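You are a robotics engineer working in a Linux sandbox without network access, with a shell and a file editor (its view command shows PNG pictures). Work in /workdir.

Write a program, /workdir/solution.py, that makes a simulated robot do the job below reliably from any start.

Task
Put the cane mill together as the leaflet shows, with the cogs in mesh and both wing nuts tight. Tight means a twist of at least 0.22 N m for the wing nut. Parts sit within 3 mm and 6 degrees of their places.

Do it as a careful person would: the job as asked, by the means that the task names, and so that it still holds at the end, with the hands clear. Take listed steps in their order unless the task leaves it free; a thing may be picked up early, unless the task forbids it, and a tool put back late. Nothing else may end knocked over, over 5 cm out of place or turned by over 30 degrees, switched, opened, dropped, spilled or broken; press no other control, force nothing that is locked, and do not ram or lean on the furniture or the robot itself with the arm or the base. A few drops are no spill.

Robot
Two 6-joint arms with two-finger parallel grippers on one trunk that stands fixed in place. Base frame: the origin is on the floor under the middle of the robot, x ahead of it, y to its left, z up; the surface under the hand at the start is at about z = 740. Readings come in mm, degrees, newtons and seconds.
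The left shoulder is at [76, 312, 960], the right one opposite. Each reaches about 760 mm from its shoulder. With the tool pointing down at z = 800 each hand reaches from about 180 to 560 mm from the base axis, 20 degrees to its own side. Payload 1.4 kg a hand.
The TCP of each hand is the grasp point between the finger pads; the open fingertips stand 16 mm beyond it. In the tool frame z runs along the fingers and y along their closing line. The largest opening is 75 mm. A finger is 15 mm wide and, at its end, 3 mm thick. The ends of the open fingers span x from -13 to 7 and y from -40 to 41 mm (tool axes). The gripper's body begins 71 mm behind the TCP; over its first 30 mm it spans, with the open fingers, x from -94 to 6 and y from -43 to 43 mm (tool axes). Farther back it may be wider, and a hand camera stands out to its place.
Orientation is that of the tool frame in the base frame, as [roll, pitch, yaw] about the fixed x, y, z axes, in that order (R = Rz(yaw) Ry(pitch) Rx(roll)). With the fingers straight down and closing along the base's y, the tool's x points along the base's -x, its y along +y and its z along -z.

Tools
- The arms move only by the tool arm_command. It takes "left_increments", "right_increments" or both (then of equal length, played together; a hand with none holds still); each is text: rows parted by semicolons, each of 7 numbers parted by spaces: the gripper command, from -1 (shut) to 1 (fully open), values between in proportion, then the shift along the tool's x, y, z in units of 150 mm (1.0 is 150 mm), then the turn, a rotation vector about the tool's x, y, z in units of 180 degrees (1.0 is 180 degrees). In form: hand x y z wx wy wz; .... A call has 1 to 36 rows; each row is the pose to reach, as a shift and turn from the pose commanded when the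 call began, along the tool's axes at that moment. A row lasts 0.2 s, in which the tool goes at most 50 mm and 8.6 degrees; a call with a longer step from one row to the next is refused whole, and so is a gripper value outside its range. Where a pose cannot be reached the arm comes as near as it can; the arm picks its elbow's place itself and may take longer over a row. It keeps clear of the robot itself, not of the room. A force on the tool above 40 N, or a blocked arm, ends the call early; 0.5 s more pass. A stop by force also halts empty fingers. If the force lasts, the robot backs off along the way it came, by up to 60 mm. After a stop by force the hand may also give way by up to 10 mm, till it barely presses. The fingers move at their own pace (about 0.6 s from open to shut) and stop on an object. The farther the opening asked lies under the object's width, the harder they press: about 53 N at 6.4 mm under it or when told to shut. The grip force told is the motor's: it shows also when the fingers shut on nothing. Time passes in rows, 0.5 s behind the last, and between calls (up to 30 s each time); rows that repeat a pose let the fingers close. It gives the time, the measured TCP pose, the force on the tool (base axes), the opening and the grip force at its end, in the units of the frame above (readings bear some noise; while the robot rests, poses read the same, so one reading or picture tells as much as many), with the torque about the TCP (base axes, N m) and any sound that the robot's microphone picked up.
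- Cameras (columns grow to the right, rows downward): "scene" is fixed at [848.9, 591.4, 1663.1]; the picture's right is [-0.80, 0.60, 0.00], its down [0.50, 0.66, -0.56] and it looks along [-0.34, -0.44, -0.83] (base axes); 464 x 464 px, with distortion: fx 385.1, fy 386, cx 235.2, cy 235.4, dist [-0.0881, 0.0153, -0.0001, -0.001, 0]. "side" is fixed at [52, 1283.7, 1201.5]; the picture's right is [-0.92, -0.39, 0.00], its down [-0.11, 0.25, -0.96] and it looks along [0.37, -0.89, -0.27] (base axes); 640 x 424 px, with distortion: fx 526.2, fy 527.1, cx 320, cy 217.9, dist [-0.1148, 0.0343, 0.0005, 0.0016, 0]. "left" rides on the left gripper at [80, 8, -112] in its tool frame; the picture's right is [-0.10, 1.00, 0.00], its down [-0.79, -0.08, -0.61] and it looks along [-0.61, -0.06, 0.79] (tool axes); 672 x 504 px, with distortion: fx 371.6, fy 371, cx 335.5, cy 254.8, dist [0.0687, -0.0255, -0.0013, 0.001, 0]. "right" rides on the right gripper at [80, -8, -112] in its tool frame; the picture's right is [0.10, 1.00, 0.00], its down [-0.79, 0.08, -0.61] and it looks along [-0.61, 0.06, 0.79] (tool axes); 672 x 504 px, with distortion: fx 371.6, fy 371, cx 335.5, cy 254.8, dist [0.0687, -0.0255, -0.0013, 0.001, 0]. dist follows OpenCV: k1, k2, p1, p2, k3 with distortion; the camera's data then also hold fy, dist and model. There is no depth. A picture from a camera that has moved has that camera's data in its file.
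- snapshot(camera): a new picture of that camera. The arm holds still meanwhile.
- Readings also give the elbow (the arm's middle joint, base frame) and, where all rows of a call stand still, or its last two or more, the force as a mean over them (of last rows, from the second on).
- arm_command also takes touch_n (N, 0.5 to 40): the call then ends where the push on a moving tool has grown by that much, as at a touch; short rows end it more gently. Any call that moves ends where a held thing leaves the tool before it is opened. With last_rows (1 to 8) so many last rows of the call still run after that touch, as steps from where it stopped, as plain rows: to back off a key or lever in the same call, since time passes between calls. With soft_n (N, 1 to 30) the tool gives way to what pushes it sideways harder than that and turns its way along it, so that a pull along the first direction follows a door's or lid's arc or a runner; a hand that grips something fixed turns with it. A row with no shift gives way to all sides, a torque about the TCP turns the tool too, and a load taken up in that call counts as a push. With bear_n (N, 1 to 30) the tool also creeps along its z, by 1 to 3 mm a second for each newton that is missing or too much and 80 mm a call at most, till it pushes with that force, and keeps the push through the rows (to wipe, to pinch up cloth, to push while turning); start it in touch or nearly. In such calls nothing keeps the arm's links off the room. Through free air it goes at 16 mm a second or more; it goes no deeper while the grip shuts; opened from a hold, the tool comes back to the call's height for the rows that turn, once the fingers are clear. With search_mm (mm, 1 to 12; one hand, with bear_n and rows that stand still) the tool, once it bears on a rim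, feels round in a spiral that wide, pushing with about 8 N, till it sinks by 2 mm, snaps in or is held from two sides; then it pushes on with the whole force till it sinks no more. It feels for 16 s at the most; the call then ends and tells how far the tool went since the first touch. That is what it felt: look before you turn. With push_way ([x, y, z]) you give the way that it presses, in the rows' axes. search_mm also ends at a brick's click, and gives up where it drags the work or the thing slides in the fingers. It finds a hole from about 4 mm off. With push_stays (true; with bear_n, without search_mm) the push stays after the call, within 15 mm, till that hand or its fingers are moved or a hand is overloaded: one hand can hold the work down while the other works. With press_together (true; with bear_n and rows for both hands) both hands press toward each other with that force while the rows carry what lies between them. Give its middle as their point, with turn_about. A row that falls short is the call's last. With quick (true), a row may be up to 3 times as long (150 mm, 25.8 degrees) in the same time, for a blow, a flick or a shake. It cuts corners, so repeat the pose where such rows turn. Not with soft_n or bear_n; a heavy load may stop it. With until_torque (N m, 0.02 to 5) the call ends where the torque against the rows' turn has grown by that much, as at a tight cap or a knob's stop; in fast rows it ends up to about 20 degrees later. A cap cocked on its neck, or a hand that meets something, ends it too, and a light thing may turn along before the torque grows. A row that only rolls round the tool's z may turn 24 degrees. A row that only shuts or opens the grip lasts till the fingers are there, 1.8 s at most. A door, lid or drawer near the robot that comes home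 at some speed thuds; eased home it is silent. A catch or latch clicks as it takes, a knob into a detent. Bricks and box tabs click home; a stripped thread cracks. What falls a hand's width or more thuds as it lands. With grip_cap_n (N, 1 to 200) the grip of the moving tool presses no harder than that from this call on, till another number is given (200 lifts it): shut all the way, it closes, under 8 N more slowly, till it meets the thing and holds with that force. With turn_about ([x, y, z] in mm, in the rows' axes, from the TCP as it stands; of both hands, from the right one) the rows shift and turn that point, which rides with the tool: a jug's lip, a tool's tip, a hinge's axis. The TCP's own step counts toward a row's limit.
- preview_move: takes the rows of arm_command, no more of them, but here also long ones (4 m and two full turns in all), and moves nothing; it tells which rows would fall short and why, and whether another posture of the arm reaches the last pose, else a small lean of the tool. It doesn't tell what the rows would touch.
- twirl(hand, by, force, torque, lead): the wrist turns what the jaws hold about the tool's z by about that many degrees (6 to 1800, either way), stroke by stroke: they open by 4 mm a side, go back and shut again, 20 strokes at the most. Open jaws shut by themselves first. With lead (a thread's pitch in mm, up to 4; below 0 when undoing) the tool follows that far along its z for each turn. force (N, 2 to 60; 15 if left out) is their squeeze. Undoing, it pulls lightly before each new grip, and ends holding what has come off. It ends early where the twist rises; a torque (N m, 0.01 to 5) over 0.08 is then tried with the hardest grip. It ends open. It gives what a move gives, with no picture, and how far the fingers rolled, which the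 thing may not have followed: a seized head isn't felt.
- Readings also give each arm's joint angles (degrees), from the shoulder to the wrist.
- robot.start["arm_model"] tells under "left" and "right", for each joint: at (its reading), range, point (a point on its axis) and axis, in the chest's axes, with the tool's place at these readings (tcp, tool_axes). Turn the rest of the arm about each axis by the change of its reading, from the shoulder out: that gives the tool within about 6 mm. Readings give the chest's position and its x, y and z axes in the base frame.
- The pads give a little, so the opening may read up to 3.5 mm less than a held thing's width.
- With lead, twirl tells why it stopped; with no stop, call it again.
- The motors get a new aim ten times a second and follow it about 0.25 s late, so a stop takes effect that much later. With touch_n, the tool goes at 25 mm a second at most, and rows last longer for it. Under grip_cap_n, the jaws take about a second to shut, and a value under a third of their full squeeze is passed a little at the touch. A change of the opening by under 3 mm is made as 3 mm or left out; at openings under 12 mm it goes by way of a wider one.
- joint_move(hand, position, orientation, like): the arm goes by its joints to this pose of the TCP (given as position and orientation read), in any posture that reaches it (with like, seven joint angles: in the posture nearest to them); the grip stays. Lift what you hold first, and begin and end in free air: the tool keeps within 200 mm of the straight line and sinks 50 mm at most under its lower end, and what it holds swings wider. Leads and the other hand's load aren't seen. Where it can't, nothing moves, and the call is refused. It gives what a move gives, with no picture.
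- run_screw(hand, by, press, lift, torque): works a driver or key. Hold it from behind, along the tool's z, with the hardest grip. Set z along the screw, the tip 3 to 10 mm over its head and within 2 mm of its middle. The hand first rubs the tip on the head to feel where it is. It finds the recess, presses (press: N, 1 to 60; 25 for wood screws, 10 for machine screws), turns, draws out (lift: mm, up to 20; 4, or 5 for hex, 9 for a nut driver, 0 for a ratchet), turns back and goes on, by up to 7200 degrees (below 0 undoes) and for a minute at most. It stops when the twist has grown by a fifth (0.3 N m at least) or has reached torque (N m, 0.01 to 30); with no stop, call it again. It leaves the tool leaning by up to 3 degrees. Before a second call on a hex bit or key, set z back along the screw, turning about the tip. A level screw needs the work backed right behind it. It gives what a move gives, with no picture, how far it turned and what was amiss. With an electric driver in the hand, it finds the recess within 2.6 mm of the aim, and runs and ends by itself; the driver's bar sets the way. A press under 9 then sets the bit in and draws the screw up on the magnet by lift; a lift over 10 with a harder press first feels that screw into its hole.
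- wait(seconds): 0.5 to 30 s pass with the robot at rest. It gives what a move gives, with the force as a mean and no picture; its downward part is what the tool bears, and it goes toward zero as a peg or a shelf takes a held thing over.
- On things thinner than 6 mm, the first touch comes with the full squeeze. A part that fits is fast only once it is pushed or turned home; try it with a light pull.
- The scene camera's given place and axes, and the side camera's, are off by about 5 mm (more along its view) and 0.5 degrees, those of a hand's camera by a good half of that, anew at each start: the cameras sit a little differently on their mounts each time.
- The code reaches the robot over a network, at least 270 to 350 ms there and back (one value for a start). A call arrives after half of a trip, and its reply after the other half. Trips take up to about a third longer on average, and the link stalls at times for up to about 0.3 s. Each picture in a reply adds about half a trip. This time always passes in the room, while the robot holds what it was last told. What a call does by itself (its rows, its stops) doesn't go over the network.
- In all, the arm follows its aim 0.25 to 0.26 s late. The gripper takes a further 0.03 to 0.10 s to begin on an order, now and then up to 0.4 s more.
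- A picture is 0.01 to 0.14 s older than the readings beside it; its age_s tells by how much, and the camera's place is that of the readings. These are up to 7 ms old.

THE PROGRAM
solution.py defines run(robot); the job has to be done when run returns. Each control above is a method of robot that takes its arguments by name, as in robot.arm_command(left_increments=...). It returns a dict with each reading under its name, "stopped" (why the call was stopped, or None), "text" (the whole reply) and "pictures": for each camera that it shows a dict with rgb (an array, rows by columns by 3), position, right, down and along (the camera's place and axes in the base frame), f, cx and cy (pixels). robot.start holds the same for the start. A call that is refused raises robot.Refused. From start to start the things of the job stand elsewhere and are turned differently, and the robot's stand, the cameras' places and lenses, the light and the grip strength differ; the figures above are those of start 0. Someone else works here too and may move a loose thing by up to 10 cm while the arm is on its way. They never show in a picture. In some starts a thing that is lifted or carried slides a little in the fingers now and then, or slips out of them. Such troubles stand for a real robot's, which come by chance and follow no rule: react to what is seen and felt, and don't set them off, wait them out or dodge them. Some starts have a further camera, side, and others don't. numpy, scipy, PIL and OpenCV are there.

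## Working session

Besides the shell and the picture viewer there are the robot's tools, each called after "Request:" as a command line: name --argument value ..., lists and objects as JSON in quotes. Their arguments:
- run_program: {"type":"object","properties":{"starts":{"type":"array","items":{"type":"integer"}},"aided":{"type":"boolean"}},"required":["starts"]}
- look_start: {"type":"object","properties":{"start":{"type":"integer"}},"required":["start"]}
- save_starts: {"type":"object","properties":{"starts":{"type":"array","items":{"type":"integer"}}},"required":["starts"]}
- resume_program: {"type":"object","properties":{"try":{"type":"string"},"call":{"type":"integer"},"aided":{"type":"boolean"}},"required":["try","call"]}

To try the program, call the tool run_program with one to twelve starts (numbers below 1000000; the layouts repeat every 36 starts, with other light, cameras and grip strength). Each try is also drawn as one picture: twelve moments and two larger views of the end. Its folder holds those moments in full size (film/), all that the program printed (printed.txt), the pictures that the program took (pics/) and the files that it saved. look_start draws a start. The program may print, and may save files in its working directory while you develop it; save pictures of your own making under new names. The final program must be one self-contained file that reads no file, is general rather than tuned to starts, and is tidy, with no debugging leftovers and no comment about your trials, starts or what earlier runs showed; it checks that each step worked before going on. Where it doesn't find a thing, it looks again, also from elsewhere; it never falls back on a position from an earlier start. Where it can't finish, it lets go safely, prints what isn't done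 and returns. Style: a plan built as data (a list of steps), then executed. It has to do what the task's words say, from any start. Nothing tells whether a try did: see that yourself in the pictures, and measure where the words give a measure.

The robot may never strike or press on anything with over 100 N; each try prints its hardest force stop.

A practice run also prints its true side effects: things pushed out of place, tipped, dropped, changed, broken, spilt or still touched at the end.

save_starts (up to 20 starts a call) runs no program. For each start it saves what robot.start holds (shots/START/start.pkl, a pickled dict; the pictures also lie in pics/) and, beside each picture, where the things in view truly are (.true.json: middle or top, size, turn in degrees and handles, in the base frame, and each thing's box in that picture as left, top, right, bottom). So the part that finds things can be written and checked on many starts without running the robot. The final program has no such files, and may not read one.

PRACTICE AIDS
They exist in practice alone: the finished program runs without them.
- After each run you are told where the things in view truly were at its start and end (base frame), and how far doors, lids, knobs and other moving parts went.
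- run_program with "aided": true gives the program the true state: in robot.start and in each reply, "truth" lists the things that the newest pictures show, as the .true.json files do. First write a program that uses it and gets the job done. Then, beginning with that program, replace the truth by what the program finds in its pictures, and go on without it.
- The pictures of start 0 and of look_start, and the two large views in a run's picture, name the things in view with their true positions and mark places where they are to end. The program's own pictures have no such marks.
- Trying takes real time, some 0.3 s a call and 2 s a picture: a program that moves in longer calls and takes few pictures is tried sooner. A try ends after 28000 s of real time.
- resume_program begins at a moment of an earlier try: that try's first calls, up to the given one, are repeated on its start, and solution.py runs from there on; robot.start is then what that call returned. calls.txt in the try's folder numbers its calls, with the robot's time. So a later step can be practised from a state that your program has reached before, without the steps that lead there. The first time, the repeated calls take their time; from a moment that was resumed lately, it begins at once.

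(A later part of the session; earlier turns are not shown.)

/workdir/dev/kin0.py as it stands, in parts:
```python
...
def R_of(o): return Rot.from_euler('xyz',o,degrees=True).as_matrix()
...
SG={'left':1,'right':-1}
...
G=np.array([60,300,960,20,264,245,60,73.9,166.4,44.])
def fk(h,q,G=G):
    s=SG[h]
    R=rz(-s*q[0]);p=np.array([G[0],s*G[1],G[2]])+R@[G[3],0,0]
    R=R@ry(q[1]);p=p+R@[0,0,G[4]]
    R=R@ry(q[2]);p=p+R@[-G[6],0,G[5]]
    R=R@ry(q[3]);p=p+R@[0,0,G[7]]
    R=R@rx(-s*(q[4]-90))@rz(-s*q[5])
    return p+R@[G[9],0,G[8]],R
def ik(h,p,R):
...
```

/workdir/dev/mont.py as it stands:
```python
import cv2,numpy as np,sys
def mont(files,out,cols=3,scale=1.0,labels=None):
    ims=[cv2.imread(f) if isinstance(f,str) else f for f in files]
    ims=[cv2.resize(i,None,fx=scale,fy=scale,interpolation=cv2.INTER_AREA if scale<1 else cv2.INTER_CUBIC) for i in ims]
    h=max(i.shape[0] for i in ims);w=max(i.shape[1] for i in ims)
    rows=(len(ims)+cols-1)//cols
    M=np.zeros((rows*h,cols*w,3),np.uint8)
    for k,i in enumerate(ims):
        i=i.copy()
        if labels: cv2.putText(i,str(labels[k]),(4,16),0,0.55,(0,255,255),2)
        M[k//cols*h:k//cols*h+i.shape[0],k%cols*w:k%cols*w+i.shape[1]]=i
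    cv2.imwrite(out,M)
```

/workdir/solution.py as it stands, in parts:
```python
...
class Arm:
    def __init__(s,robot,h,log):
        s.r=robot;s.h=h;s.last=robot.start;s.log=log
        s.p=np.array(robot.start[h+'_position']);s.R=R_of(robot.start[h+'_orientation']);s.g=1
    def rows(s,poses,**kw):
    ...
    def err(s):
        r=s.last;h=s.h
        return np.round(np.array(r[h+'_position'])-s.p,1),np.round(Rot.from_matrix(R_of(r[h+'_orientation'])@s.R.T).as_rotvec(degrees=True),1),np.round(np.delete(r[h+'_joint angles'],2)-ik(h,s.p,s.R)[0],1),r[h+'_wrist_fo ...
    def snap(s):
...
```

```bash
cd /workdir; ls runs runs/*/ | tail -20; cat runs/005_start0/printed.txt | head -75; tail -1 runs/005_start0/printed.txt
```

```text
runs/002_start1/:
pics

runs/004_start0/:
calls.txt
film
film.png
pics
printed.txt
solution.py

runs/005_start0/:
calls.txt
film
film.png
log.pkl
pics
printed.txt
solution.py
/workdir/runs/005_start0 True 2
left [408. 119. 980.] [-4.  -0.8  5.7] [-0.5 -0.4 -0.6] [ 0.1 -1.2  0.4  0.3 -0.6 -0.3] [-0.3, 0.1, -0.1]
left [464. 149. 973.] [-1.8  0.1  1.5] [ 0.2 -0.5  0.6] [ 0.2 -0.9  1.  -0.7  0.6  0.7] [-2.8, 0.5, 0.2]
left [453.  22. 964.] [0.1 0.2 6.8] [-0.9 -0.3 -0.7] [-0.2 -0.8 -0.1 -0.  -0.8 -0.8] [-4.2, 1.9, -2.6]
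left [436.  50. 947.] [ 0.9  2.2 -8.3] [1.2 1.  1. ] [-0.1  1.5 -0.7  0.8  0.7  0.8] [2.1, -1.8, 0.4]
left [434.  25. 948.] [2.7 3.5 4.5] [-0.1 -1.2  0.2] [-0.3 -1.1  1.  -0.9  0.6 -0.4] [-2.6, 1.7, -0.5]
left [442. 136. 941.] [-0.7  0.3 -5.4] [0.9 1.2 0.7] [ 0.2  1.3 -0.8  0.9  0.8  0.7] [1.7, -1.3, 0.8]
left [429.  76. 989.] [-0.3  0.4  4.3] [-1.  -0.3 -0.6] [-0.2 -1.   0.6 -0.6 -0.9 -0.7] [-2.0, 2.8, -1.2]
left [438. 177. 961.] [-0.4  0.5 -5.9] [1.  1.1 0.8] [ 0.3  1.1 -0.4  0.3  0.9  0.8] [3.1, -0.2, 1.1]
left [427.  77. 958.] [-0.3 -1.   3.2] [-0.9 -0.3 -0.6] [-0.1 -0.8  0.7 -0.7 -0.7 -0.5] [-2.0, 1.6, -1.0]
left [430.  21. 950.] [1.  4.1 4.2] [-0.  -0.9 -0.1] [-0.3 -1.5  1.7 -1.   0.5 -0.5] [-4.6, 2.7, -0.7]
left [431.  62. 952.] [ 0.1  1.5 -2.7] [0.5 0.9 0.4] [-0.2  1.  -0.9  1.1 -0.   0.3] [1.5, -1.4, 0.3]
left [432. 167. 986.] [ 6.7 -1.7 -2.9] [ 0.3 -0.3  0.6] [ 0.1  1.3 -0.9 -0.7  0.6  0.5] [1.5, -0.9, 1.3]
left [468. 121. 946.] [0.2 1.1 2.4] [-0.6 -0.3 -0.5] [-0.3 -0.7  0.7 -0.4 -0.6 -0.7] [-3.5, 1.7, -0.9]
left [439.  19. 940.] [-0.9  0.6  5.5] [-1.  -0.2 -0.5] [-0.2 -1.3  1.  -0.5 -0.8 -0.6] [-2.1, 2.2, -1.2]
left [477. 123. 985.] [  1.4  -0.2 -12.7] [0.9 1.  0.7] [ 0.2  1.3  0.8 -0.9  0.7  0.8] [0.4, -1.0, -0.2]
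left [448.  46. 962.] [-2.5 -3.   3.7] [-1.1 -0.5 -0.9] [ 0.3 -1.6  2.1 -1.5 -0.7 -0.4] [-3.5, 2.9, -1.7]
left [349. 378. 962.] [ 0.8  1.7 -0.3] [0.4 0.9 0.8] [ 0.1  0.9 -0.8  0.6  0.8  0.8] [1.4, 0.5, 1.1]
left [402. 387. 980.] [-2.1 -0.4  1.1] [-0.6 -0.7 -0.5] [-0.4 -1.   1.1 -0.6 -0.8 -0.8] [-3.1, -0.8, -1.7]
left [482. 459. 956.] [-4.6 -1.8  3.9] [0.7 0.3 0.5] [ 0.3 -1.3  1.2  0.   0.8  0.5] [-2.7, -2.7, -1.1]
left [508. 444. 980.] [ 3.2  0.5 10.1] [-0.2 -1.8  0.6] [-0.2 -0.4 -1.5  0.2 -0.6  0.6] [-1.4, 0.2, -0.2]
left [504. 213. 963.] [-0.3 -2.1 -8. ] [-0.3  1.9 -0.6] [-0.   1.9 -1.6  1.3 -0.8 -0.4] [3.0, -0.4, 0.6]
left [403. 404. 973.] [-0.9  1.3 -3.1] [0.2 1.2 0.9] [ 0.1  0.8 -0.4  0.4  0.8  0.8] [2.1, 0.5, 0.7]
left [398. 376. 984.] [-1.8  0.4  1.4] [-0.4 -0.7 -0.4] [-0.4 -1.   0.9 -0.5 -0.6 -0.6] [-1.8, -0.6, -1.2]
left [507. 305. 955.] [-6.6  0.8  2.5] [0.4 0.4 0.8] [ 0.  -1.4  1.6  0.1  0.5  0.8] [-4.0, 0.7, -0.9]
left [343. 230. 954.] [ 0.4 -2.9  0.5] [-0.2  0.9 -0.5] [ 0.2  1.1 -1.2  0.9 -0.6 -0.2] [1.3, -0.8, -0.1]
left [398. 348. 940.] [-7.1 -0.9 -0.7] [0.2 0.8 0.8] [ 0.2 -0.8  1.   0.6  0.6  0.9] [-1.4, 0.1, -0.2]
[-7.8  2.4  0.3] [0.2 0.8 0.7] [ 0.1 -1.2  1.1  0.8  0.5  0.6] [-2.3, 0.7, -0.1]
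0 1 [-7.3  3.2 -0.6] [0.3 0.8 0.7] [-0.  -1.2  1.3  0.8  0.5  0.5] [-2.7, 0.1, -0.3]
0 2 [-6.1  2.8 -1.5] [0.3 0.9 0.7] [ 0.  -1.1  1.3  0.7  0.5  0.5] [-2.4, 0.0, -0.4]
0 3 [-6.   2.8 -1.4] [0.3 0.8 0.7] [ 0.1 -1.3  1.6  0.7  0.5  0.6] [-2.5, 0.9, -0.8]
0 4 [-3.9  2.5 -0.7] [0.3 0.8 0.7] [ 0.1 -1.2  1.3  0.6  0.5  0.5] [-1.5, 0.1, -0.8]
0 6 [-2.2  2.1 -1.1] [0.3 0.8 0.7] [ 0.2 -1.1  1.5  0.5  0.5  0.5] [-3.0, 0.3, -0.5]
0 8 [ 1.1  1.4 -0.5] [0.2 0.6 0.6] [ 0.1 -1.   1.2  0.5  0.5  0.6] [-2.6, 0.1, -0.9]
0 7 [ 1.1  1.3 -0.4] [0.2 0.6 0.6] [ 0.1 -0.8  0.9  0.4  0.5  0.6] [-1.0, 0.8, -1.5]
0 6 [ 1.1  1.  -0.4] [0.2 0.6 0.5] [ 0.2 -0.6  0.7  0.5  0.5  0.5] [-1.1, -0.9, -0.5]
0 5 [ 1.2  1.1 -0.3] [0.2 0.5 0.5] [ 0.1 -0.5  0.4  0.5  0.5  0.5] [0.1, 0.1, -0.8]
0 4 [ 1.2  1.3 -0.3] [0.2 0.5 0.6] [-0.  -0.3  0.1  0.6  0.5  0.4] [0.5, -0.4, 0.5]
0 2 [ 1.3  0.8 -0.2] [0.2 0.4 0.6] [ 0.   0.1 -0.3  0.6  0.4  0.3] [1.0, -1.3, 0.5]
0 0 [ 1.1  0.9 -0.6] [0.2 0.4 0.6] [-0.   0.5 -0.7  0.6  0.4  0.3] [0.9, -0.6, 0.4]
0 -2 [-2.   1.5 -4.6] [0.4 1.  0.5] [-0.1  0.9 -0.5  0.6  0.3  0.2] [1.9, -0.7, 0.4]
0 -4 [-3.6  1.8 -5.2] [0.3 1.2 0.4] [-0.2  1.1 -0.7  0.6  0.3  0.2] [2.6, 0.0, 0.4]
0 0 [-3.4  2.  -5.1] [0.3 1.2 0.4] [-0.   0.3  0.3  0.5  0.4  0.3] [0.0, -0.4, 0.4]
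1 1 [-3.3  2.1 -5. ] [0.3 1.2 0.5] [0.  0.4 0.2 0.5 0.5 0.4] [0.8, -0.6, -0.3]
1 2 [-3.2  2.3 -4.9] [0.3 1.1 0.5] [0.2 0.4 0.2 0.5 0.5 0.5] [1.0, -0.9, 0.9]
1 3 [-3.2  2.6 -4.9] [0.3 1.1 0.5] [0.3 0.4 0.2 0.4 0.5 0.7] [0.4, -1.0, -0.3]
1 4 [-3.1  2.6 -4.9] [0.3 1.1 0.4] [0.5 0.4 0.2 0.4 0.5 0.7] [1.4, -1.4, -0.2]
1 6 [-2.5  4.6 -5.1] [0.3 1.1 0.4] [0.5 0.5 0.1 0.4 0.6 0.6] [1.3, -0.8, -0.4]
1 8 [-2.   7.4 -4.9] [0.3 1.1 0.4] [ 0.3  0.6 -0.   0.4  0.5  0.6] [2.2, -0.5, 0.4]
1 7 [-2.   7.5 -4.9] [0.3 1.1 0.4] [0.1 0.5 0.  0.4 0.4 0.5] [1.6, 0.0, 0.3]
1 6 [-2.1  7.2 -4.9] [0.3 1.1 0.4] [-0.   0.5  0.1  0.4  0.3  0.3] [1.5, 0.1, -1.2]
1 5 [-2.2  6.9 -4.8] [0.3 1.1 0.3] [-0.1  0.5  0.1  0.4  0.2  0.2] [0.6, -0.4, -0.2]
1 4 [-2.4  5.9 -4.8] [0.3 1.  0.2] [-0.1  0.4  0.2  0.4  0.1  0.1] [0.2, 0.5, -0.5]
1 2 [-2.4  5.4 -4.8] [0.3 1.  0.2] [-0.3  0.3  0.3  0.4 -0.  -0.2] [0.0, 0.2, 0.0]
1 0 [-3.   2.9 -4.5] [ 0.3  1.  -0.2] [-0.3  0.2  0.4  0.4 -0.1 -0.4] [0.1, 0.6, 0.0]
1 -2 [-3.2  2.  -4.5] [ 0.3  1.  -0.2] [-0.4  0.2  0.4  0.5 -0.3 -0.6] [-0.9, 1.1, -0.8]
1 -4 [-4.  -1.7 -4.4] [ 0.1  1.  -0.3] [-0.3  0.1  0.5  0.4 -0.5 -0.4] [0.6, 0.6, -0.2]
1 0 [-3.4 -0.5 -4.4] [ 0.   1.1 -0.1] [ 0.1  0.2  0.3  0.4 -0.1  0.1] [-0.9, 0.1, -0.6]
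2 1 [-3.3 -0.2 -4.3] [ 0.   1.1 -0. ] [ 0.1  0.3  0.5  0.2 -0.1  0.1] [-0.7, 0.0, -0.4]
2 2 [-3.3 -0.4 -4.2] [ 0.   1.1 -0. ] [ 0.1  0.3  0.7 -0.  -0.1  0.1] [0.1, -0.4, -0.4]
2 3 [-3.1 -0.1 -4.1] [-0.  1. -0.] [ 0.1  0.4  0.8 -0.2 -0.1  0.1] [0.5, 0.0, -0.6]
2 4 [-3.1 -0.4 -3.9] [-0.  1. -0.] [ 0.1  0.4  1.  -0.5 -0.1  0.1] [-1.1, 0.2, -0.9]
2 6 [-1.6 -0.3 -1.8] [-0.   0.6  0. ] [ 0.1  0.5  1.  -0.8 -0.1  0.1] [-0.7, -0.6, -1.4]
2 8 [-1.9 -0.3 -1.2] [0.  0.7 0. ] [ 0.1  0.5  1.2 -1.  -0.1  0.1] [-2.2, -0.1, -1.2]
2 7 [-1.2 -0.2 -0.1] [-0.1  0.6  0. ] [-0.   0.5  0.8 -0.7 -0.1  0.1] [0.0, -0.6, -1.5]
2 6 [-1.2 -0.5  0. ] [-0.1  0.6 -0.1] [ 0.1  0.5  0.6 -0.5 -0.1  0.1] [-0.2, -0.3, -0.6]
2 5 [-1.  -0.2  0.1] [-0.1  0.6  0. ] [-0.   0.4  0.4 -0.3 -0.1  0.1] [-0.7, -0.9, -0.4]
2 4 [-1.1 -0.5  0.1] [-0.1  0.6 -0.1] [ 0.1  0.3  0.2 -0.1 -0.1  0.1] [0.4, 0.4, -0.3]
2 2 [-1.1 -0.5  0.1] [-0.1  0.6 -0.1] [ 0.1  0.2 -0.1  0.4 -0.1  0.1] [1.0, -0.6, 1.9]
2 0 [-0.6 -0.9  0.5] [-0.1  0.4 -0.1] [ 0.1  0.1 -0.5  0.6 -0.1  0.1] [0.7, -0.3, 0.8]
2 -2 [ 0.9 -0.8  0.6] [-0.2  0.1 -0. ] [ 0.1  0.2 -0.7  0.6 -0.1  0.1] [0.4, -0.1, 0.2]
2 -4 [-0.1 -1.2 -1.3] [-0.1  0.1 -0. ] [ 0.1 -0.  -0.7  0.8 -0.1  0.1] [1.1, -0.7, 1.2]
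2 0 [ 0.  -1.  -1.3] [-0.1  0.1 -0. ] [ 0.1  0.1 -0.  -0.1 -0.1  0.1] [1.2, -0.9, -0.7]
right [444.   5. 980.] [-6.4 -0.5  5.2] [-0.2  0.5  0.9] [ 0.3 -0.6 -0.2  1.3 -0.4 -0.4] [-3.2, -2.1, -2.3]
right [387. -16. 950.] [ 0.5 -0.9 -8.2] [-0.7  1.5  0.6] [-0.4  1.5 -0.7  0.5 -0.8 -0.7] [2.9, 2.3, 1.0]
356.3343210220337
```

```bash
cd /workdir/dev; ls ../runs/005_start0/pics | grep png | tr '\n' ' '; python3 -c "
from mont import *
import pickle
L=[e for e in pickle.load(open('../runs/005_start0/log.pkl','rb')) if e[0]=='snap']
idx=[0,2,4,8,9,13,26,27,30]
mont([L[i][2]['rgb'][:,:,::-1] for i in idx],'m2.png',3,1.0,idx)
"
```

```text
000_left.png 000_right.png 000_scene.png 000_side.png 002_left.png 005_left.png 007_left.png 010_left.png 012_left.png 015_left.png 017_left.png 020_left.png 022_left.png 025_left.png 027_left.png 030_left.png 032_left.png 035_left.png 037_left.png 040_left.png 042_left.png 045_left.png 047_left.png 050_left.png 052_left.png 055_left.png 057_left.png 060_left.png 062_left.png 065_left.png 124_right.png 126_right.png 128_right.png 131_right.png 133_right.png 135_right.png 137_right.png 140_right.png 142_right.png 144_right.png 146_right.png 149_right.png 151_right.png 153_right.png 155_right.png 158_right.png 160_right.png 162_right.png 165_right.png 167_right.png 169_right.png 171_right.png 174_right.png 176_right.png 178_right.png 180_right.png 
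```

View /workdir/dev/m2.png

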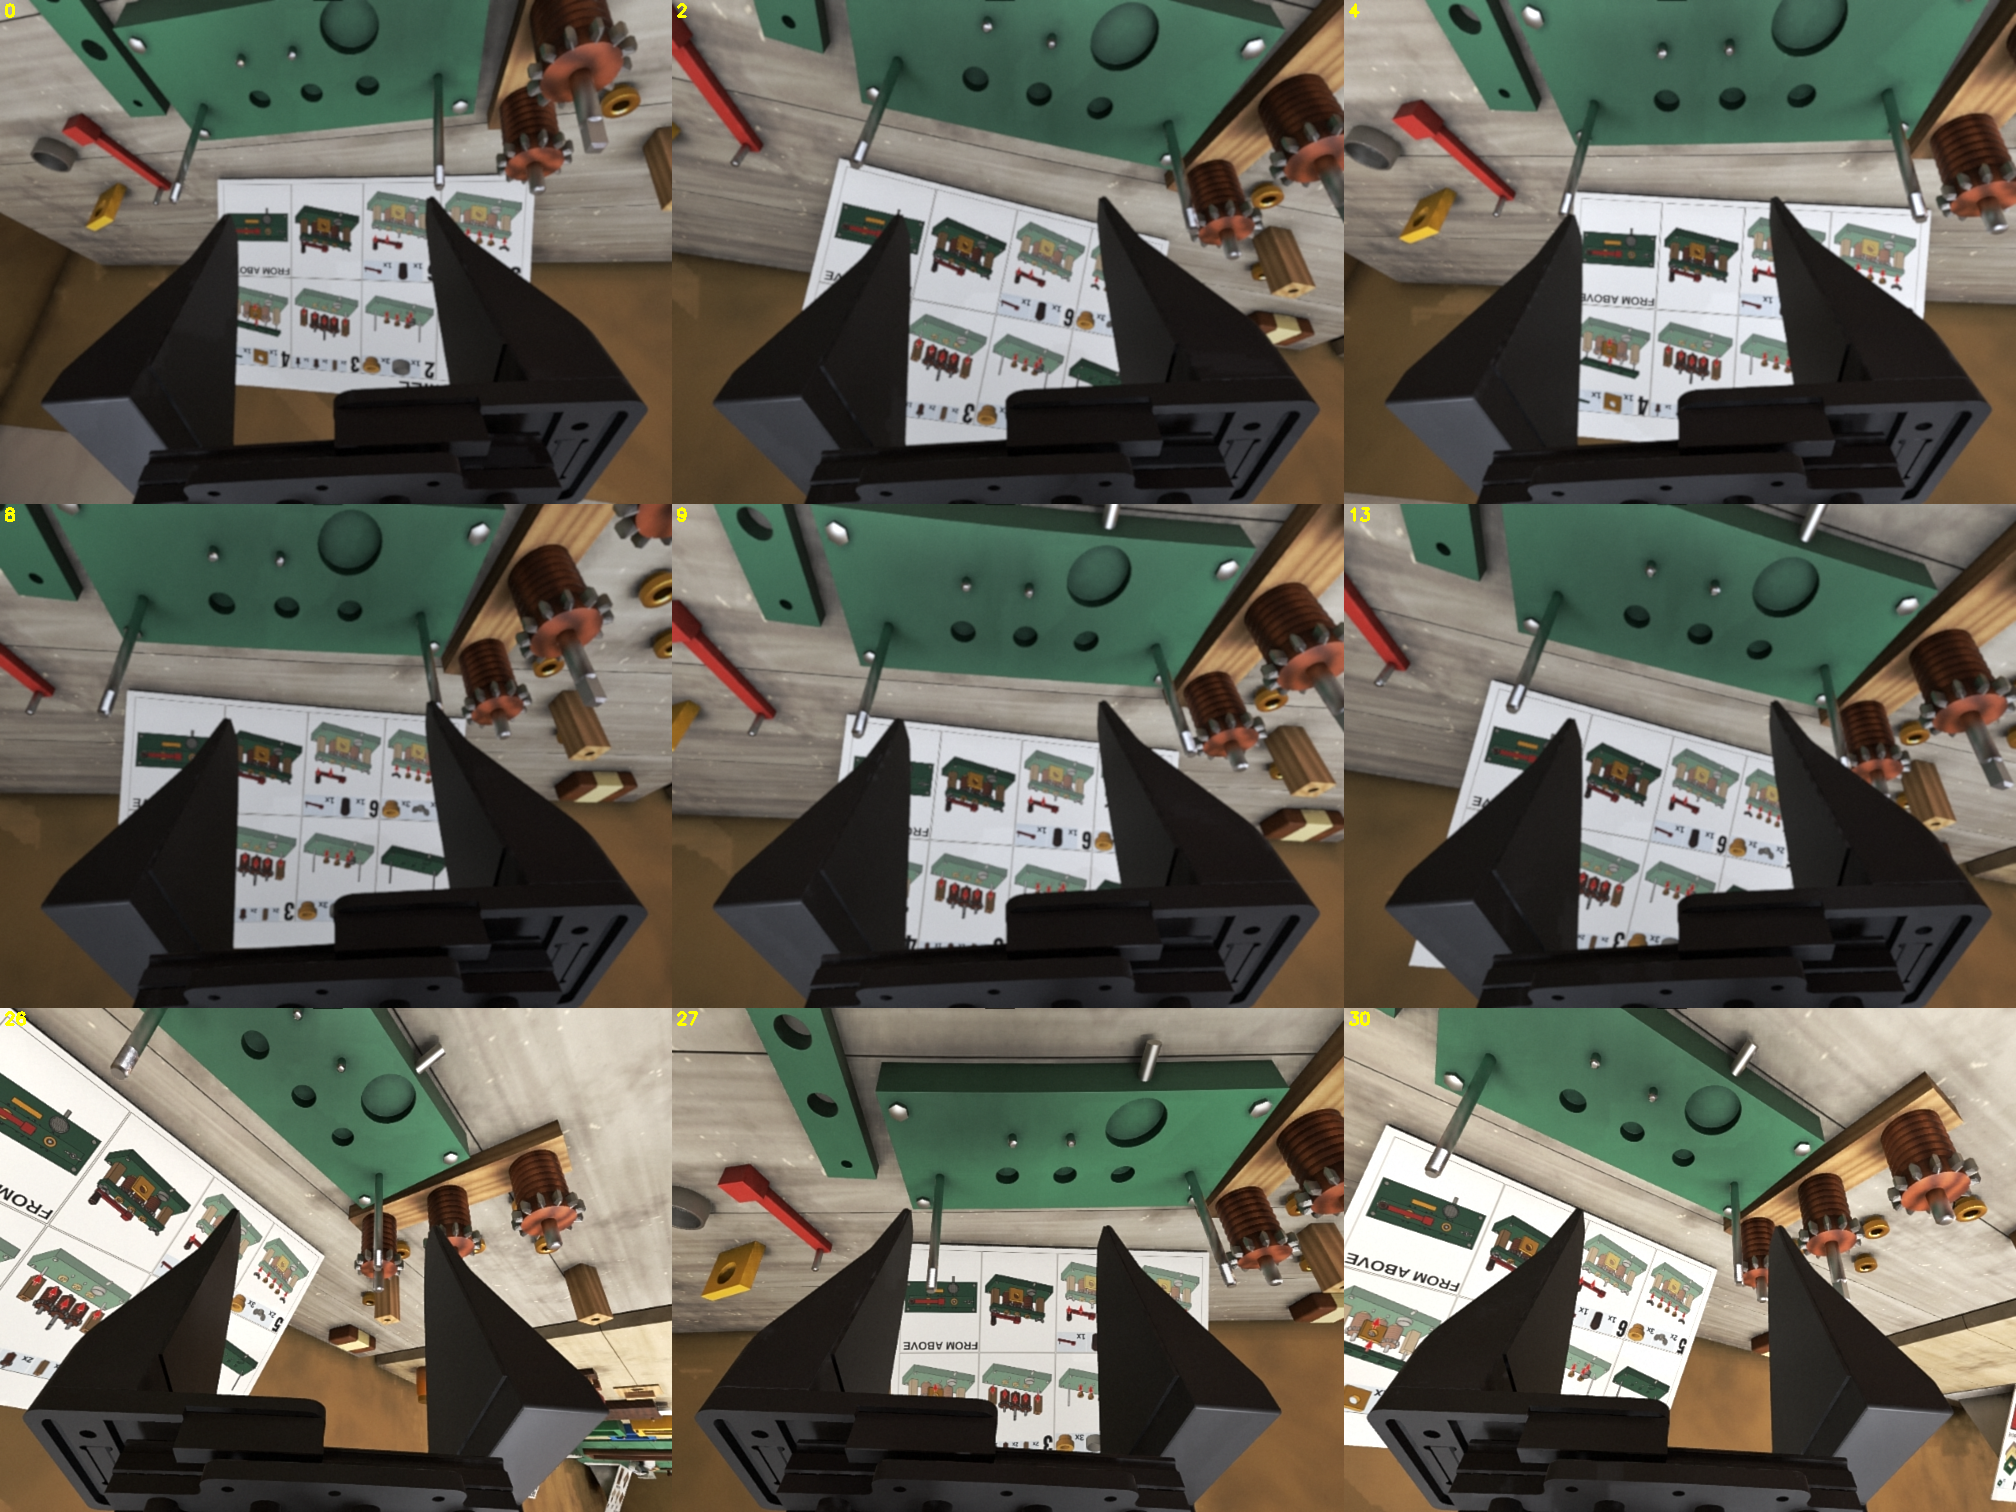

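```bash
cd /workdir/dev; cat > sba.py <<'E'
import pickle,sys,cv2,numpy as np,itertools
from kin0 import *
from scipy.sparse import lil_matrix,coo_matrix
from scipy.sparse.linalg import spsolve
def K_of(p): return np.array([[p['f'],0,p['cx']],[0,p['fy'],p['cy']],[0,0,1]]),np.array(p['dist'],float)
def camR(p):
    R=np.array([p['right'],p['down'],p['along']]).T;u,_,v=np.linalg.svd(R);return u@v
def sba(L):
    sift=cv2.SIFT_create(contrastThreshold=0.015);F=[]
    for e in L:
        g=cv2.cvtColor(e[2]['rgb'],cv2.COLOR_RGB2GRAY)
        m=np.zeros_like(g);m[:195]=255;m[:385,245:425]=255
        for y in range(195,385): 
            m[y,:max(0,int(205-(y-195)*1.05))]=255;m[y,int(455+(y-195)*1.1):]=255
        k,d=sift.detectAndCompute(cv2.resize(g,None,fx=1,fy=1),m)
        uv=np.array([x.pt for x in k])-0.25
        n=cv2.undistortPoints(uv[:,None],*K_of(e[2]))[:,0]
        F.append((n,d))
    bf=cv2.BFMatcher();par={}
    def find(a):
        while par.setdefault(a,a)!=a:a=par[a]
        return a
    for i,j in itertools.combinations(range(len(L)),2):
        m=[a for a,b in bf.knnMatch(F[i][1],F[j][1],k=2) if a.distance<0.7*b.distance]
        if len(m)<20:continue
        a=F[i][0][[x.queryIdx for x in m]];b=F[j][0][[x.trainIdx for x in m]]
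        E,inl=cv2.findEssentialMat(a,b,np.eye(3),cv2.USAC_MAGSAC,0.999,1.0/371)
        if inl is None or inl.sum()<18:continue
        for x,o in zip(m,inl[:,0]):
            if o: par[find((i,x.queryIdx))]=find((j,x.trainIdx))
    T={}
    for a in list(par):T.setdefault(find(a),[]).append(a)
    T=[t for t in T.values() if len(t)>=3 and len({a[0] for a in t})==len(t)]
    C=np.array([e[2]['position'] for e in L],float);R=np.array([camR(e[2]) for e in L]);C0=C.copy();R0=R.copy()
    X=[];obs=[]
    for t in T:
        A=np.zeros((3,3));b=np.zeros(3);ds=[]
        for i,k in t:
            d=R[i]@np.r_[F[i][0][k],1];d/=np.linalg.norm(d);M=np.eye(3)-np.outer(d,d);A+=M;b+=M@C[i];ds.append(d)
        if np.linalg.eigvalsh(A)[0]<0.01:continue
        x=np.linalg.solve(A,b)
        if min((x-C[i])@d for (i,k),d in zip(t,ds))<80:continue
        for i,k in t:obs.append((i,len(X),*F[i][0][k]))
        X.append(x)
    X=np.array(X);obs=np.array(obs);ci=obs[:,0].astype(int);pi=obs[:,1].astype(int);n=len(L)
    print(len(X),len(obs),np.bincount(ci))
    for it in range(45):
        sc=max(0.4,20*0.8**it)
        D=X[pi]-C[ci];Pc=np.einsum('nji,nj->ni',R[ci],D);z=np.maximum(Pc[:,2],30)
        r=(Pc[:,:2]/z[:,None]-obs[:,2:])*371
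        J=np.zeros((len(r),2,3));J[:,0,0]=J[:,1,1]=371/z;J[:,:,2]=-371*Pc[:,:2]/z[:,None]**2
        JX=np.einsum('nak,njk->naj',J,R[ci]);JW=np.cross(JX,D[:,None,:])
        w=np.sqrt(1/(1+(r**2).sum(1)/sc**2)**2)/0.3
        rows=np.repeat(np.arange(2*len(r)),9);cols=np.repeat(np.c_[ci[:,None]*6+np.arange(6),6*n+pi[:,None]*3+np.arange(3)],2,0).ravel()
        Jm=coo_matrix(((np.concatenate([-JX,JW,JX],2)*w[:,None,None]).ravel(),(rows,cols)),shape=(2*len(r),6*n+3*len(X))).tocsr()
        H=(Jm.T@Jm).tolil();g=Jm.T@(r*w[:,None]).ravel()
        pw=np.r_[np.tile([1/10**2]*3+[1/0.06**2]*3,n),np.full(3*len(X),1e-4)]
        e0=np.r_[np.c_[C-C0,Rot.from_matrix(R@R0.transpose(0,2,1)).as_rotvec()].ravel(),np.zeros(3*len(X))]
        H.setdiag(H.diagonal()+pw);d=-spsolve(H.tocsc(),g+pw*e0)
        dc=d[:6*n].reshape(n,6);C+=dc[:,:3];R=Rot.from_rotvec(dc[:,3:]).as_matrix()@R;X+=d[6*n:].reshape(-1,3)
    e=np.linalg.norm(r,axis=1);print('med',np.median(e),(e<1).mean(),np.bincount(ci[e<1]))
    return C,R,X[[k for k in range(len(X)) if np.max(e[pi==k])<1]]
if __name__=='__main__':
    d=sys.argv[1];L=[e for e in pickle.load(open(d+'/log.pkl','rb')) if e[0]=='snap']
    C,R,X=sba(L);pickle.dump((C,R,X),open(d+'/sba.pkl','wb'))
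    for e,c,r in zip(L,C,R):
        h=e[1];Rt=R_of(e[3][h+'_orientation']);pt=np.array(e[3][h+'_position']);r0=camR(e[2])
        dR=r@r0.T;tcp=c+dR@(pt-e[2]['position'])
        print(h[0],np.round(np.delete(e[3][h+'_joint angles'],2)),'dTCP',np.round(tcp-pt,1),'rot(tool)',np.round(Rt.T@Rot.from_matrix(dR).as_rotvec(degrees=True),2))
E
time python3 sba.py ../runs/005_start0
```

```text
2276 12493 [250 191 314 284 273 252 248 190 234 248 267 256 179 248 240 157 172 202
 127 132 151 236 216 161 130 193 377 195 201 278 347 368 369 370 348 262
 323 370 283 331 363 312 133 127 190 221 148 265 181 152 216 212]
med 0.17864938999052604 0.8432722324501721 [215 145 253 247 230 197 207 156 186 194 220 206 140 196 192 118 142 174
 102 101 109 208 194 137 106 172 317 150 165 234 296 311 312 320 298 222
 274 321 248 268 305 267 121 117 174 198 136 243 167 134 197 193]
l [26. 13. 89. 54. 90. 17.] dTCP [ 3.9 -3.6  7.9] rot(tool) [ 1.03 -2.71 -2.44]
l [ 19.  24.  77.  60.  75. -43.] dTCP [ 4.4 -4.   5.8] rot(tool) [-2.09 -2.   -1.53]
l [ 35.  49.  36.  83. 100.  48.] dTCP [ 1.4 -4.5  1.3] rot(tool) [ 2.34 -1.6  -3.04]
l [35. 33. 71. 58. 99. 19.] dTCP [ 2.9 -5.4  3.8] rot(tool) [ 0.98 -2.58 -3.14]
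l [35. 35. 65. 62. 97. 32.] dTCP [ 2.9 -4.6  3.9] rot(tool) [ 1.61 -2.46 -2.96]
l [ 23.  22.  89.  49.  86. -19.] dTCP [ 3.5 -4.3  5.4] rot(tool) [-1.05 -2.68 -2.14]
l [ 34.  32.  59.  75. 105.  37.] dTCP [ 3.6 -4.7  4.1] rot(tool) [ 1.98 -2.   -3.35]
l [ 16.  23.  82.  60.  80. -25.] dTCP [ 5.7 -2.2  3.9] rot(tool) [-1.49 -2.47 -1.78]
l [ 33.  31.  69.  67. 104.  38.] dTCP [ 2.9 -4.1  3.7] rot(tool) [ 2.04 -2.01 -3.25]
l [ 37.  45.  46.  79. 101.  43.] dTCP [ 2.  -5.3  1.3] rot(tool) [ 2.15 -1.96 -3.05]
l [ 33.  26.  80.  52. 101.  34.] dTCP [ 1.3 -6.   6.1] rot(tool) [ 1.8  -2.16 -3.  ]
l [ 20.  16.  86.  54.  85. -20.] dTCP [ 5.3 -3.1  7.2] rot(tool) [-1.08 -2.73 -2.1 ]
l [24. 40. 57. 72. 89. -2.] dTCP [ 4.9 -2.5  1.3] rot(tool) [-0.12 -2.91 -2.41]
l [ 36.  43.  52.  74. 102.  53.] dTCP [ 1.5 -5.   2.2] rot(tool) [ 2.51 -1.36 -3.13]
l [ 22.  40.  51.  75.  82. -18.] dTCP [ 4.6 -4.5  1.7] rot(tool) [-1.13 -2.55 -1.91]
l [33. 45. 45. 77. 86. -7.] dTCP [ 1.7 -7.8  2.2] rot(tool) [-0.12 -2.88 -2.03]
l [-15.  -1. 109.  58.  79. -52.] dTCP [ 6.5 10.1  7.8] rot(tool) [-2.95 -1.31 -1.6 ]
l [-15.  19.  81.  72.  90.   6.] dTCP [ 6.6 12.   3.2] rot(tool) [-0.42 -3.23 -2.41]
l [-22.  37.  60.  73.  74. -50.] dTCP [ 7.2 11.4  3.5] rot(tool) [-2.86 -1.12 -1.31]
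l [-17.  45.  39.  84.  78. -59.] dTCP [ 7.3 10.3  3.3] rot(tool) [-3.03 -0.96 -1.72]
l [ 14.  36.  62.  68. 108.  42.] dTCP [5.4 0.7 2.6] rot(tool) [ 1.8  -1.91 -3.22]
l [-19.  10.  95.  60.  74. -56.] dTCP [ 6.8 10.7  7.3] rot(tool) [-2.94 -0.94 -1.29]
l [-14.  18.  82.  72.  88.   3.] dTCP [ 6.8 11.8  3.2] rot(tool) [-0.57 -3.19 -2.28]
l [ -1.  37.  60.  71.  84. -20.] dTCP [7.1 6.2 1.8] rot(tool) [-1.62 -2.56 -2.07]
l [ 15.  -4. 114.  52. 101.  38.] dTCP [4.6 2.9 7.9] rot(tool) [ 1.84 -2.23 -3.06]
l [ -8.  10. 103.  52.  91.   8.] dTCP [5.8 9.4 5.3] rot(tool) [-0.26 -3.09 -2.38]
r [40. 41. 47. 70. 91. -6.] dTCP [-1.8  1.6 -3. ] rot(tool) [-1.77  1.38  1.85]
r [ 42.  25.  82.  54. 104.  43.] dTCP [-1.9  1.1 -2.9] rot(tool) [0.16 2.53 1.73]
r [ 54.  38.  51.  77. 110.  70.] dTCP [-0.5  3.6 -1.9] rot(tool) [1.06 2.49 1.4 ]
r [38. 36. 62. 68. 97. 18.] dTCP [-1.8  1.4 -2.9] rot(tool) [-0.87  2.17  1.82]
r [44. 39. 55. 65. 97. 15.] dTCP [-1.4  1.6 -2.7] rot(tool) [-1.05  2.05  1.86]
r [39. 43. 53. 64. 94. -2.] dTCP [-1.5 -0.2 -3.7] rot(tool) [-1.42  1.61  1.98]
r [40. 42. 52. 68. 91. -9.] dTCP [-0.2 -0.7 -3.8] rot(tool) [-1.62  1.37  2.23]
r [33. 23. 76. 61. 89. -6.] dTCP [-1.4  0.  -1.7] rot(tool) [-1.38  1.41  2.11]
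r [41. 30. 68. 63. 98. 16.] dTCP [-1.4  1.3 -2. ] rot(tool) [-1.11  2.05  1.85]
r [ 33.  41.  48.  68.  83. -29.] dTCP [-1.3  0.5 -3.4] rot(tool) [-1.78  0.59  2.14]
r [40. 47. 46. 67. 89.  6.] dTCP [-0.5 -0.5 -3.4] rot(tool) [-1.31  1.76  2.13]
r [ 36.  39.  60.  62.  89. -13.] dTCP [-2.7  0.8 -4.1] rot(tool) [-1.75  1.26  2.  ]
r [ 33.  43.  53.  63.  86. -25.] dTCP [-1.7  0.2 -4. ] rot(tool) [-1.79  0.78  2.09]
r [34. 33. 68. 60. 86. -1.] dTCP [-1.7 -0.3 -2.6] rot(tool) [-1.43  1.54  2.24]
r [36. 41. 48. 74. 90.  9.] dTCP [-0.7  0.4 -2. ] rot(tool) [-1.27  1.75  2.11]
r [44. 35. 62. 61. 93.  1.] dTCP [-1.4  0.8 -3.3] rot(tool) [-1.57  1.72  2.07]
r [ -8.  27.  72.  66.  78. -50.] dTCP [-3.9 -0.8 -3.2] rot(tool) [-1.51  0.03  2.45]
r [ 2. 23. 87. 67. 92. 38.] dTCP [-2.7  1.5 -0.1] rot(tool) [-0.08  2.19  2.04]
r [ -2.  14.  96.  51.  87. -16.] dTCP [-4.1  2.8 -1.9] rot(tool) [-1.36  1.18  1.88]
r [  6.  30.  71.  63. 102.  35.] dTCP [-2.5  0.  -3.1] rot(tool) [-0.03  2.28  1.68]
r [12. 14. 93. 64. 93. 15.] dTCP [-3.   1.5 -0.2] rot(tool) [-0.77  1.89  2.11]
r [ 5. 15. 92. 56. 98. 34.] dTCP [-3.5  3.5 -1. ] rot(tool) [-0.19  2.19  1.5 ]
r [-9. 14. 99. 52. 97. 14.] dTCP [-4.1  2.5 -1.7] rot(tool) [-0.57  1.87  1.7 ]
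r [ -9.  30.  65.  67.  75. -44.] dTCP [-3.6  0.7 -2.7] rot(tool) [-1.41  0.2   2.26]
r [  9.  34.  59.  71. 102.  26.] dTCP [-1.7  0.1 -3.2] rot(tool) [-0.47  2.23  1.64]
r [14. 20. 86. 56. 99. 19.] dTCP [-2.9  1.5 -2.4] rot(tool) [-0.55  2.14  1.74]
real	2m18.485s
user	2m28.915s
sys	0m3.763s
```

```bash
cd /workdir/dev; cat > fitarm.py <<'E'
import pickle,sys,numpy as np
from kin0 import *
from sba import camR
from scipy.optimize import least_squares
np.set_printoptions(suppress=True,linewidth=200,precision=2)
d=sys.argv[1];log=pickle.load(open(d+'/log.pkl','rb'));C,Rc,X=pickle.load(open(d+'/sba.pkl','rb'))
S=[];prev={}
for e in log:
    if e[0]=='move':
        h=e[1];q=ik(h,e[4][h+'_position'],R_of(e[4][h+'_orientation']))[0];qc=ik(h,e[2],e[3])[0]
        dq=q-prev.get(h,q);prev[h]=q
    else:
        Rt=R_of(e[3][h+'_orientation']);pt=np.array(e[3][h+'_position'])
        S.append(dict(h=h,q=q,err=qc-q,dq=dq,mp=Rt.T@(e[2]['position']-pt),mR=Rt.T@camR(e[2])))
for h in SG:
    print(h,np.mean([s['mp'] for s in S if s['h']==h],0),np.std([s['mp'] for s in S if s['h']==h],0));np.set_printoptions(precision=4);print(np.mean([s['mR'] for s in S if s['h']==h],0));np.set_printoptions(precision=2)
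def lev(h,q):
    p,R=fk(h,q);a=np.radians(q[1]);b=a+np.radians(q[2]);c=b+np.radians(q[3])
    e=264*np.sin(a);w=e+245*np.sin(b)-60*np.cos(b);hand=w+120*np.sin(c)
    return np.array([0,(0.7*e/2+0.8*(e+w)/2+1.5*hand)/1000,(0.8*(w-e)/2+1.5*(hand-e))/600,np.sin(c),np.sin(np.radians(q[4]-90)),0])
def model(x,s,use):
    h=s['h'];k=x[7:][:36] if h=='left' else x[43:]
    q=s['q']+k[:6]+use[0]*k[12:18]*lev(h,s['q'])+use[1]*k[18:24]*np.sign(s['dq'])
    g=G.copy();g[[0,1,2,4,5,7]]+=use[2]*k[24:30]
    p,R=fk(h,q,g)
    c=p+R@(s['mp']+k[6:9]);r=R@Rot.from_rotvec(k[9:12],degrees=True).as_matrix()@s['mR']
    B=Rot.from_rotvec(use[3]*k[30:33],degrees=True).as_matrix();o=np.array([60,300*SG[h],919])
    c=o+B@(c-o);r=B@r
    W=Rot.from_rotvec(x[3:6],degrees=True).as_matrix();o=np.array([450,0,1000])
    return o+W@(c-o)*(1+x[6]/100)+x[:3],W@r
def res(x,use):
    out=[]
    for s,c,r in zip(S,C,Rc):
        a,b=model(x,s,use);out.append(np.r_[(c-a),Rot.from_matrix(r@b.T).as_rotvec(degrees=True)*5])
    return np.array(out)
for use in [(0,0,0,0),(1,0,0,0),(1,1,0,0),(1,1,1,0),(1,1,1,1)]:
    pr=np.r_[[.01]*7,np.tile(np.r_[[.05]*6,[.1]*3,[1]*3,[.1]*6,[.1]*6,[.2]*6,[.5]*6],2)]
    r=least_squares(lambda x:np.r_[res(x,use).ravel(),pr*x],np.zeros(79),loss='soft_l1',f_scale=0.7);e=res(r.x,use)
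    print(use,'rms',e[:26].std(0)/[1,1,1,5,5,5],e[26:].std(0)/[1,1,1,5,5,5]);print(' gauge',r.x[:7])
    for k in (r.x[7:43],r.x[43:]):print('  off',k[:6],'mount',k[6:12],'sag',k[12:18],'bl',k[18:24],'G',k[24:33])
    if use==(1,1,0,0): pickle.dump(r.x,open(d+'/arm.pkl','wb'))
E
time python3 fitarm.py ../runs/005_start0
```

```text
left [  80.96    7.83 -111.38] [0.26 0.38 0.19]
[[-0.0977 -0.7869 -0.6093]
 [ 0.9952 -0.0775 -0.0596]
 [-0.0003 -0.6122  0.7907]]
right [  80.09   -8.79 -111.06] [0.57 0.3  0.19]
[[ 0.0969 -0.7869 -0.6094]
 [ 0.9953  0.0764  0.0595]
 [-0.0002 -0.6123  0.7906]]
(0, 0, 0, 0) rms [0.55 0.64 0.48 0.11 0.1  0.1 ] [0.4  0.7  0.37 0.07 0.11 0.13]
 gauge [-7.85 12.36  0.86  0.09  0.76  1.15  0.38]
  off [ 1.43  0.48 -0.6  -3.81  0.31  2.51] mount [-3.78  2.72 -0.31 -0.18  0.31 -0.09] sag [ 0.  0. -0. -0.  0.  0.] bl [ 0.  0. -0. -0.  0. -0.] G [-0. -0.  0.  0. -0.  0.  0. -0.  0.]
  off [-2.2   0.62  0.07  0.14 -1.48  0.91] mount [-0.53  0.28 -1.69  0.18  0.15 -0.02] sag [0. 0. 0. 0. 0. 0.] bl [0. 0. 0. 0. 0. 0.] G [0. 0. 0. 0. 0. 0. 0. 0. 0.]
(1, 0, 0, 0) rms [0.47 0.63 0.33 0.1  0.08 0.1 ] [0.39 0.7  0.36 0.08 0.07 0.12]
 gauge [-6.59 12.34  0.17  0.09  0.79  1.12  0.58]
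  off [ 1.5  -0.43 -1.45 -3.4   0.34  2.61] mount [-3.33  2.56  2.15 -0.18  0.24 -0.08] sag [ 0.    0.71  0.73  0.59 -0.24 -0.  ] bl [ 0. -0. -0. -0. -0. -0.] G [-0. -0. -0.  0.  0. -0. -0.  0.  0.]
  off [-2.12 -0.14 -0.57  0.27 -1.5   0.96] mount [-0.68  0.41 -0.49  0.24  0.04 -0.01] sag [-0.    0.54  0.81  0.42 -0.38  0.  ] bl [0. 0. 0. 0. 0. 0.] G [0. 0. 0. 0. 0. 0. 0. 0. 0.]
(1, 1, 0, 0) rms [0.4  0.45 0.33 0.08 0.05 0.09] [0.35 0.55 0.27 0.05 0.05 0.11]
 gauge [-6.05 12.23  0.86  0.11  0.8   1.07  0.67]
  off [ 1.52 -0.42 -0.41 -3.52  0.32  2.69] mount [-2.68  2.48  2.15 -0.19  0.17 -0.06] sag [-0.    0.67 -0.26  0.63 -0.35 -0.  ] bl [-0.11 -0.03 -0.03 -0.04 -0.09 -0.03] G [-0. -0. -0. -0.  0.  0.  0. -0.  0.]
  off [-2.06 -0.2   0.02  0.34 -1.48  0.93] mount [-0.07  0.46 -0.01  0.22 -0.1  -0.01] sag [-0.    0.76 -0.04  0.68 -0.59  0.  ] bl [-0.09 -0.07 -0.01 -0.02 -0.09 -0.06] G [0. 0. 0. 0. 0. 0. 0. 0. 0.]
(1, 1, 1, 0) rms [0.38 0.45 0.33 0.08 0.04 0.09] [0.33 0.55 0.24 0.04 0.05 0.11]
 gauge [-6.31 12.    1.65  0.11  0.79  1.04  0.61]
  off [ 1.48 -0.2  -0.22 -3.75  0.31  2.69] mount [-2.35  2.48  3.19 -0.19  0.17 -0.06] sag [ 0.    0.57 -0.34  0.59 -0.36 -0.  ] bl [-0.1  -0.03 -0.02 -0.03 -0.08 -0.03] G [-0.05  0.17  0.46  0.07 -0.25 -1.14  0.   -0.   -0.  ]
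  off [-2.05 -0.46 -0.22  0.54 -1.48  0.91] mount [-0.12  0.46 -0.81  0.21 -0.12 -0.01] sag [-0.    0.97  0.21  0.38 -0.62  0.  ] bl [-0.09 -0.06 -0.   -0.03 -0.09 -0.06] G [ 0.03  0.14 -0.46 -0.72  1.03  0.92  0.    0.    0.  ]
(1, 1, 1, 1) rms [0.38 0.45 0.29 0.04 0.04 0.09] [0.31 0.55 0.2  0.03 0.03 0.11]
 gauge [-5.93 12.34  1.3   0.26  0.86  1.12  0.72]
  off [ 1.55 -0.33  0.61 -3.79  0.26  2.7 ] mount [-2.46  2.42  3.05 -0.19  0.07 -0.06] sag [-0.    0.44 -1.27  0.76 -0.25  0.  ] bl [-0.11 -0.03 -0.02 -0.03 -0.1  -0.04] G [-0.05  0.25  0.19 -0.04 -0.28 -0.68 -0.03  0.21 -0.02]
  off [-2.13 -0.11  0.03  0.58 -1.61  0.95] mount [-0.28  0.51 -0.79  0.17 -0.14 -0.01] sag [ 0.    0.57  0.05  0.23 -0.73  0.  ] bl [-0.09 -0.05 -0.01 -0.03 -0.1  -0.06] G [ 0.03  0.21 -0.19 -0.61  0.79  0.81 -0.29 -0.21 -0.02]
real	0m55.587s
user	1m3.953s
sys	0m0.087s
```

```bash
cd /workdir/dev; cat >> kin0.py <<'E'
def jac(h,q):
    p,R=fk(h,q);J=np.zeros((6,6))
    for i in range(6):
        p2,R2=fk(h,q+np.eye(6)[i]*1e-3)
        J[:3,i]=(p2-p)/1e-3;J[3:,i]=Rot.from_matrix(R2@R.T).as_rotvec(degrees=True)/1e-3
    return J
E
python3 - <<'E'
import pickle,numpy as np
from kin0 import *
np.set_printoptions(suppress=True,linewidth=200,precision=2)
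log=pickle.load(open('../runs/005_start0/log.pkl','rb'))
for H in SG:
    E=[];T=[];D=[];prev=None
    for e in log:
        if e[0]=='move' and e[1]==H:
            h=H;q=ik(h,e[4][h+'_position'],R_of(e[4][h+'_orientation']))[0];qc=ik(h,e[2],e[3])[0];J=jac(h,q)
            tau=J[:3].T@e[4][h+'_wrist_force']*180/np.pi/1000+J[3:].T@e[4][h+'_moment']
            E.append(qc-q);T.append(tau);D.append(q-prev if prev is not None else q*0);prev=q
    E=np.array(E);T=np.array(T);D=np.array(D)
    for i in range(6):
        A=np.c_[np.radians(E[:,i]),np.ones(len(E))];k,*_=np.linalg.lstsq(A,T[:,i],rcond=None);print(H,i,k,np.std(A@k-T[:,i]).round(3),np.std(T[:,i]).round(3),'band+',np.percentile(E[D[:,i]>3,i],[10,50,90]),'band-',np.percentile(E[D[:,i]<-3,i],[10,50,90]))
print([k for k in log[0][4]])
E
```

```text
left 0 [-26.14   0.06] 0.215 0.232 band+ [-0.19  0.2   0.3 ] band- [-0.24 -0.15 -0.1 ]
left 1 [11.34  0.14] 0.27 0.319 band+ [0.7  0.99 1.52] band- [-1.57 -1.11 -0.84]
left 2 [-36.72  -0.05] 0.384 0.641 band+ [0.42 0.85 1.24] band- [-1.76 -0.99 -0.19]
left 3 [24.55  0.2 ] 0.421 0.492 band+ [0.01 0.62 0.99] band- [-1.11 -0.86 -0.45]
left 4 [ 1.13 -0.02] 0.09 0.09 band+ [0.53 0.73 0.86] band- [-0.84 -0.67 -0.54]
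left 5 [-4.59 -0.01] 0.05 0.062 band+ [0.35 0.62 0.72] band- [-0.82 -0.73 -0.56]
right 0 [-17.67  -0.04] 0.199 0.209 band+ [-0.13  0.07  0.22] band- [-0.45 -0.2   0.04]
right 1 [18.62  0.23] 0.256 0.378 band+ [0.97 1.37 1.59] band- [-1.58 -1.2  -1.02]
right 2 [-50.91  -0.21] 0.424 0.752 band+ [0.21 0.62 0.84] band- [-1.49 -1.15 -0.61]
right 3 [24.73  0.06] 0.526 0.574 band+ [0.34 0.69 0.95] band- [-0.82 -0.57 -0.45]
right 4 [-0.32  0.01] 0.082 0.082 band+ [0.53 0.59 0.76] band- [-0.89 -0.76 -0.56]
right 5 [-3.81 -0.01] 0.05 0.059 band+ [0.4  0.78 0.86] band- [-0.88 -0.71 -0.52]
['stopped', 't', 'left_position', 'left_orientation', 'left_wrist_force', 'left_mean force', 'left_moment', 'left_width', 'left_finger_force', 'left_joint angles', 'left_elbow', 'right_position', 'right_orientation', 'right_wrist_force', 'right_mean force', 'right_moment', 'right_width', 'right_finger_force', 'right_joint angles', 'right_elbow', "left joints allow a turn about the tool's z of", 'chest position', 'chest axes']
```

```bash
cd /workdir/dev; python3 - <<'E'
import pickle,numpy as np
from kin0 import *
np.set_printoptions(suppress=True,linewidth=200,precision=3)
log=pickle.load(open('../runs/005_start0/log.pkl','rb'))
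print(log[0][4]['left_mean force'],log[0][4]['left_wrist_force'])
for H in SG:
    A=[];F=[];M=[]
    for e in log:
        if e[0]=='move' and e[1]==H:
            h=H;q=ik(h,e[4][h+'_position'],R_of(e[4][h+'_orientation']))[0];qc=ik(h,e[2],e[3])[0];J=jac(h,q);J[:3]*=180/np.pi/1000
            A.append(np.linalg.inv(J.T)*np.radians(qc-q));F.append(e[4][h+'_wrist_force']);M.append(e[4][h+'_moment'])
    A=np.array(A);F=np.array(F);M=np.array(M)
    k,*_=np.linalg.lstsq(A[:,:3].reshape(-1,6),F.ravel(),rcond=None);print('F',k,(A[:,:3]@k-F).std(0),F.std(0))
    k,*_=np.linalg.lstsq(A[:,3:].reshape(-1,6),M.ravel(),rcond=None);print('M',k,(A[:,3:]@k-M).std(0),M.std(0))
    for lam in (0.03,0.1,0.3,1):
      A=[]
      for e in log:
        if e[0]=='move' and e[1]==H:
            h=H;q=ik(h,e[4][h+'_position'],R_of(e[4][h+'_orientation']))[0];qc=ik(h,e[2],e[3])[0];J=jac(h,q);J[:3]*=180/np.pi/1000
            A.append(np.linalg.solve(J[:3]@J[:3].T+1e-9*np.eye(3),J[:3])*np.radians(qc-q) if lam==1 else np.linalg.solve(J@J.T+lam**2*np.eye(6),J)[:3]*np.radians(qc-q))
      A=np.array(A);k,*_=np.linalg.lstsq(A.reshape(-1,6),F.ravel(),rcond=None);print(lam,'F',k,(A@k-F).std(0))
E
```

```text
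[-0.37, -0.04, 0.95] [-0.3, 0.1, -0.1]
F [-20.983 -21.13   -3.786  -2.382 -18.832   1.706] [0.884 0.49  0.694] [1.844 1.023 0.822]
M [ 3.079 -0.131  0.56  -1.62  -1.686 -1.75 ] [0.022 0.022 0.021] [0.027 0.029 0.029]
0.03 F [-21.461 -21.882  -5.78   -3.28  -19.557   1.935] [0.882 0.488 0.679]
0.1 F [-25.206 -25.34  -19.908  -7.528 -24.244   2.849] [0.935 0.531 0.672]
0.3 F [ -51.812  -42.586 -100.155  -10.466  -64.46     6.525] [1.094 0.634 0.79 ]
1 F [ -16.786   -9.214  -53.687   12.489  -13.065 -146.807] [1.085 0.599 0.769]
F [-14.132 -20.071  -7.344  -0.072  -1.157   2.294] [0.906 0.597 0.689] [2.036 1.161 0.917]
M [ 2.127 -0.558  0.412 -1.259 -1.47  -1.736] [0.022 0.024 0.022] [0.025 0.029 0.03 ]
0.03 F [-14.304 -21.381  -9.808   0.134  -1.132   2.249] [0.868 0.59  0.672]
0.1 F [-15.718 -29.048 -27.145  -2.313  -1.709   2.104] [0.848 0.573 0.774]
0.3 F [ -27.991  -49.772 -131.081  -12.22   -10.111    2.461] [1.053 0.662 1.023]
1 F [-18.213 -14.302 -74.525  -2.815  -6.051 -21.398] [1.126 0.709 0.899]
```

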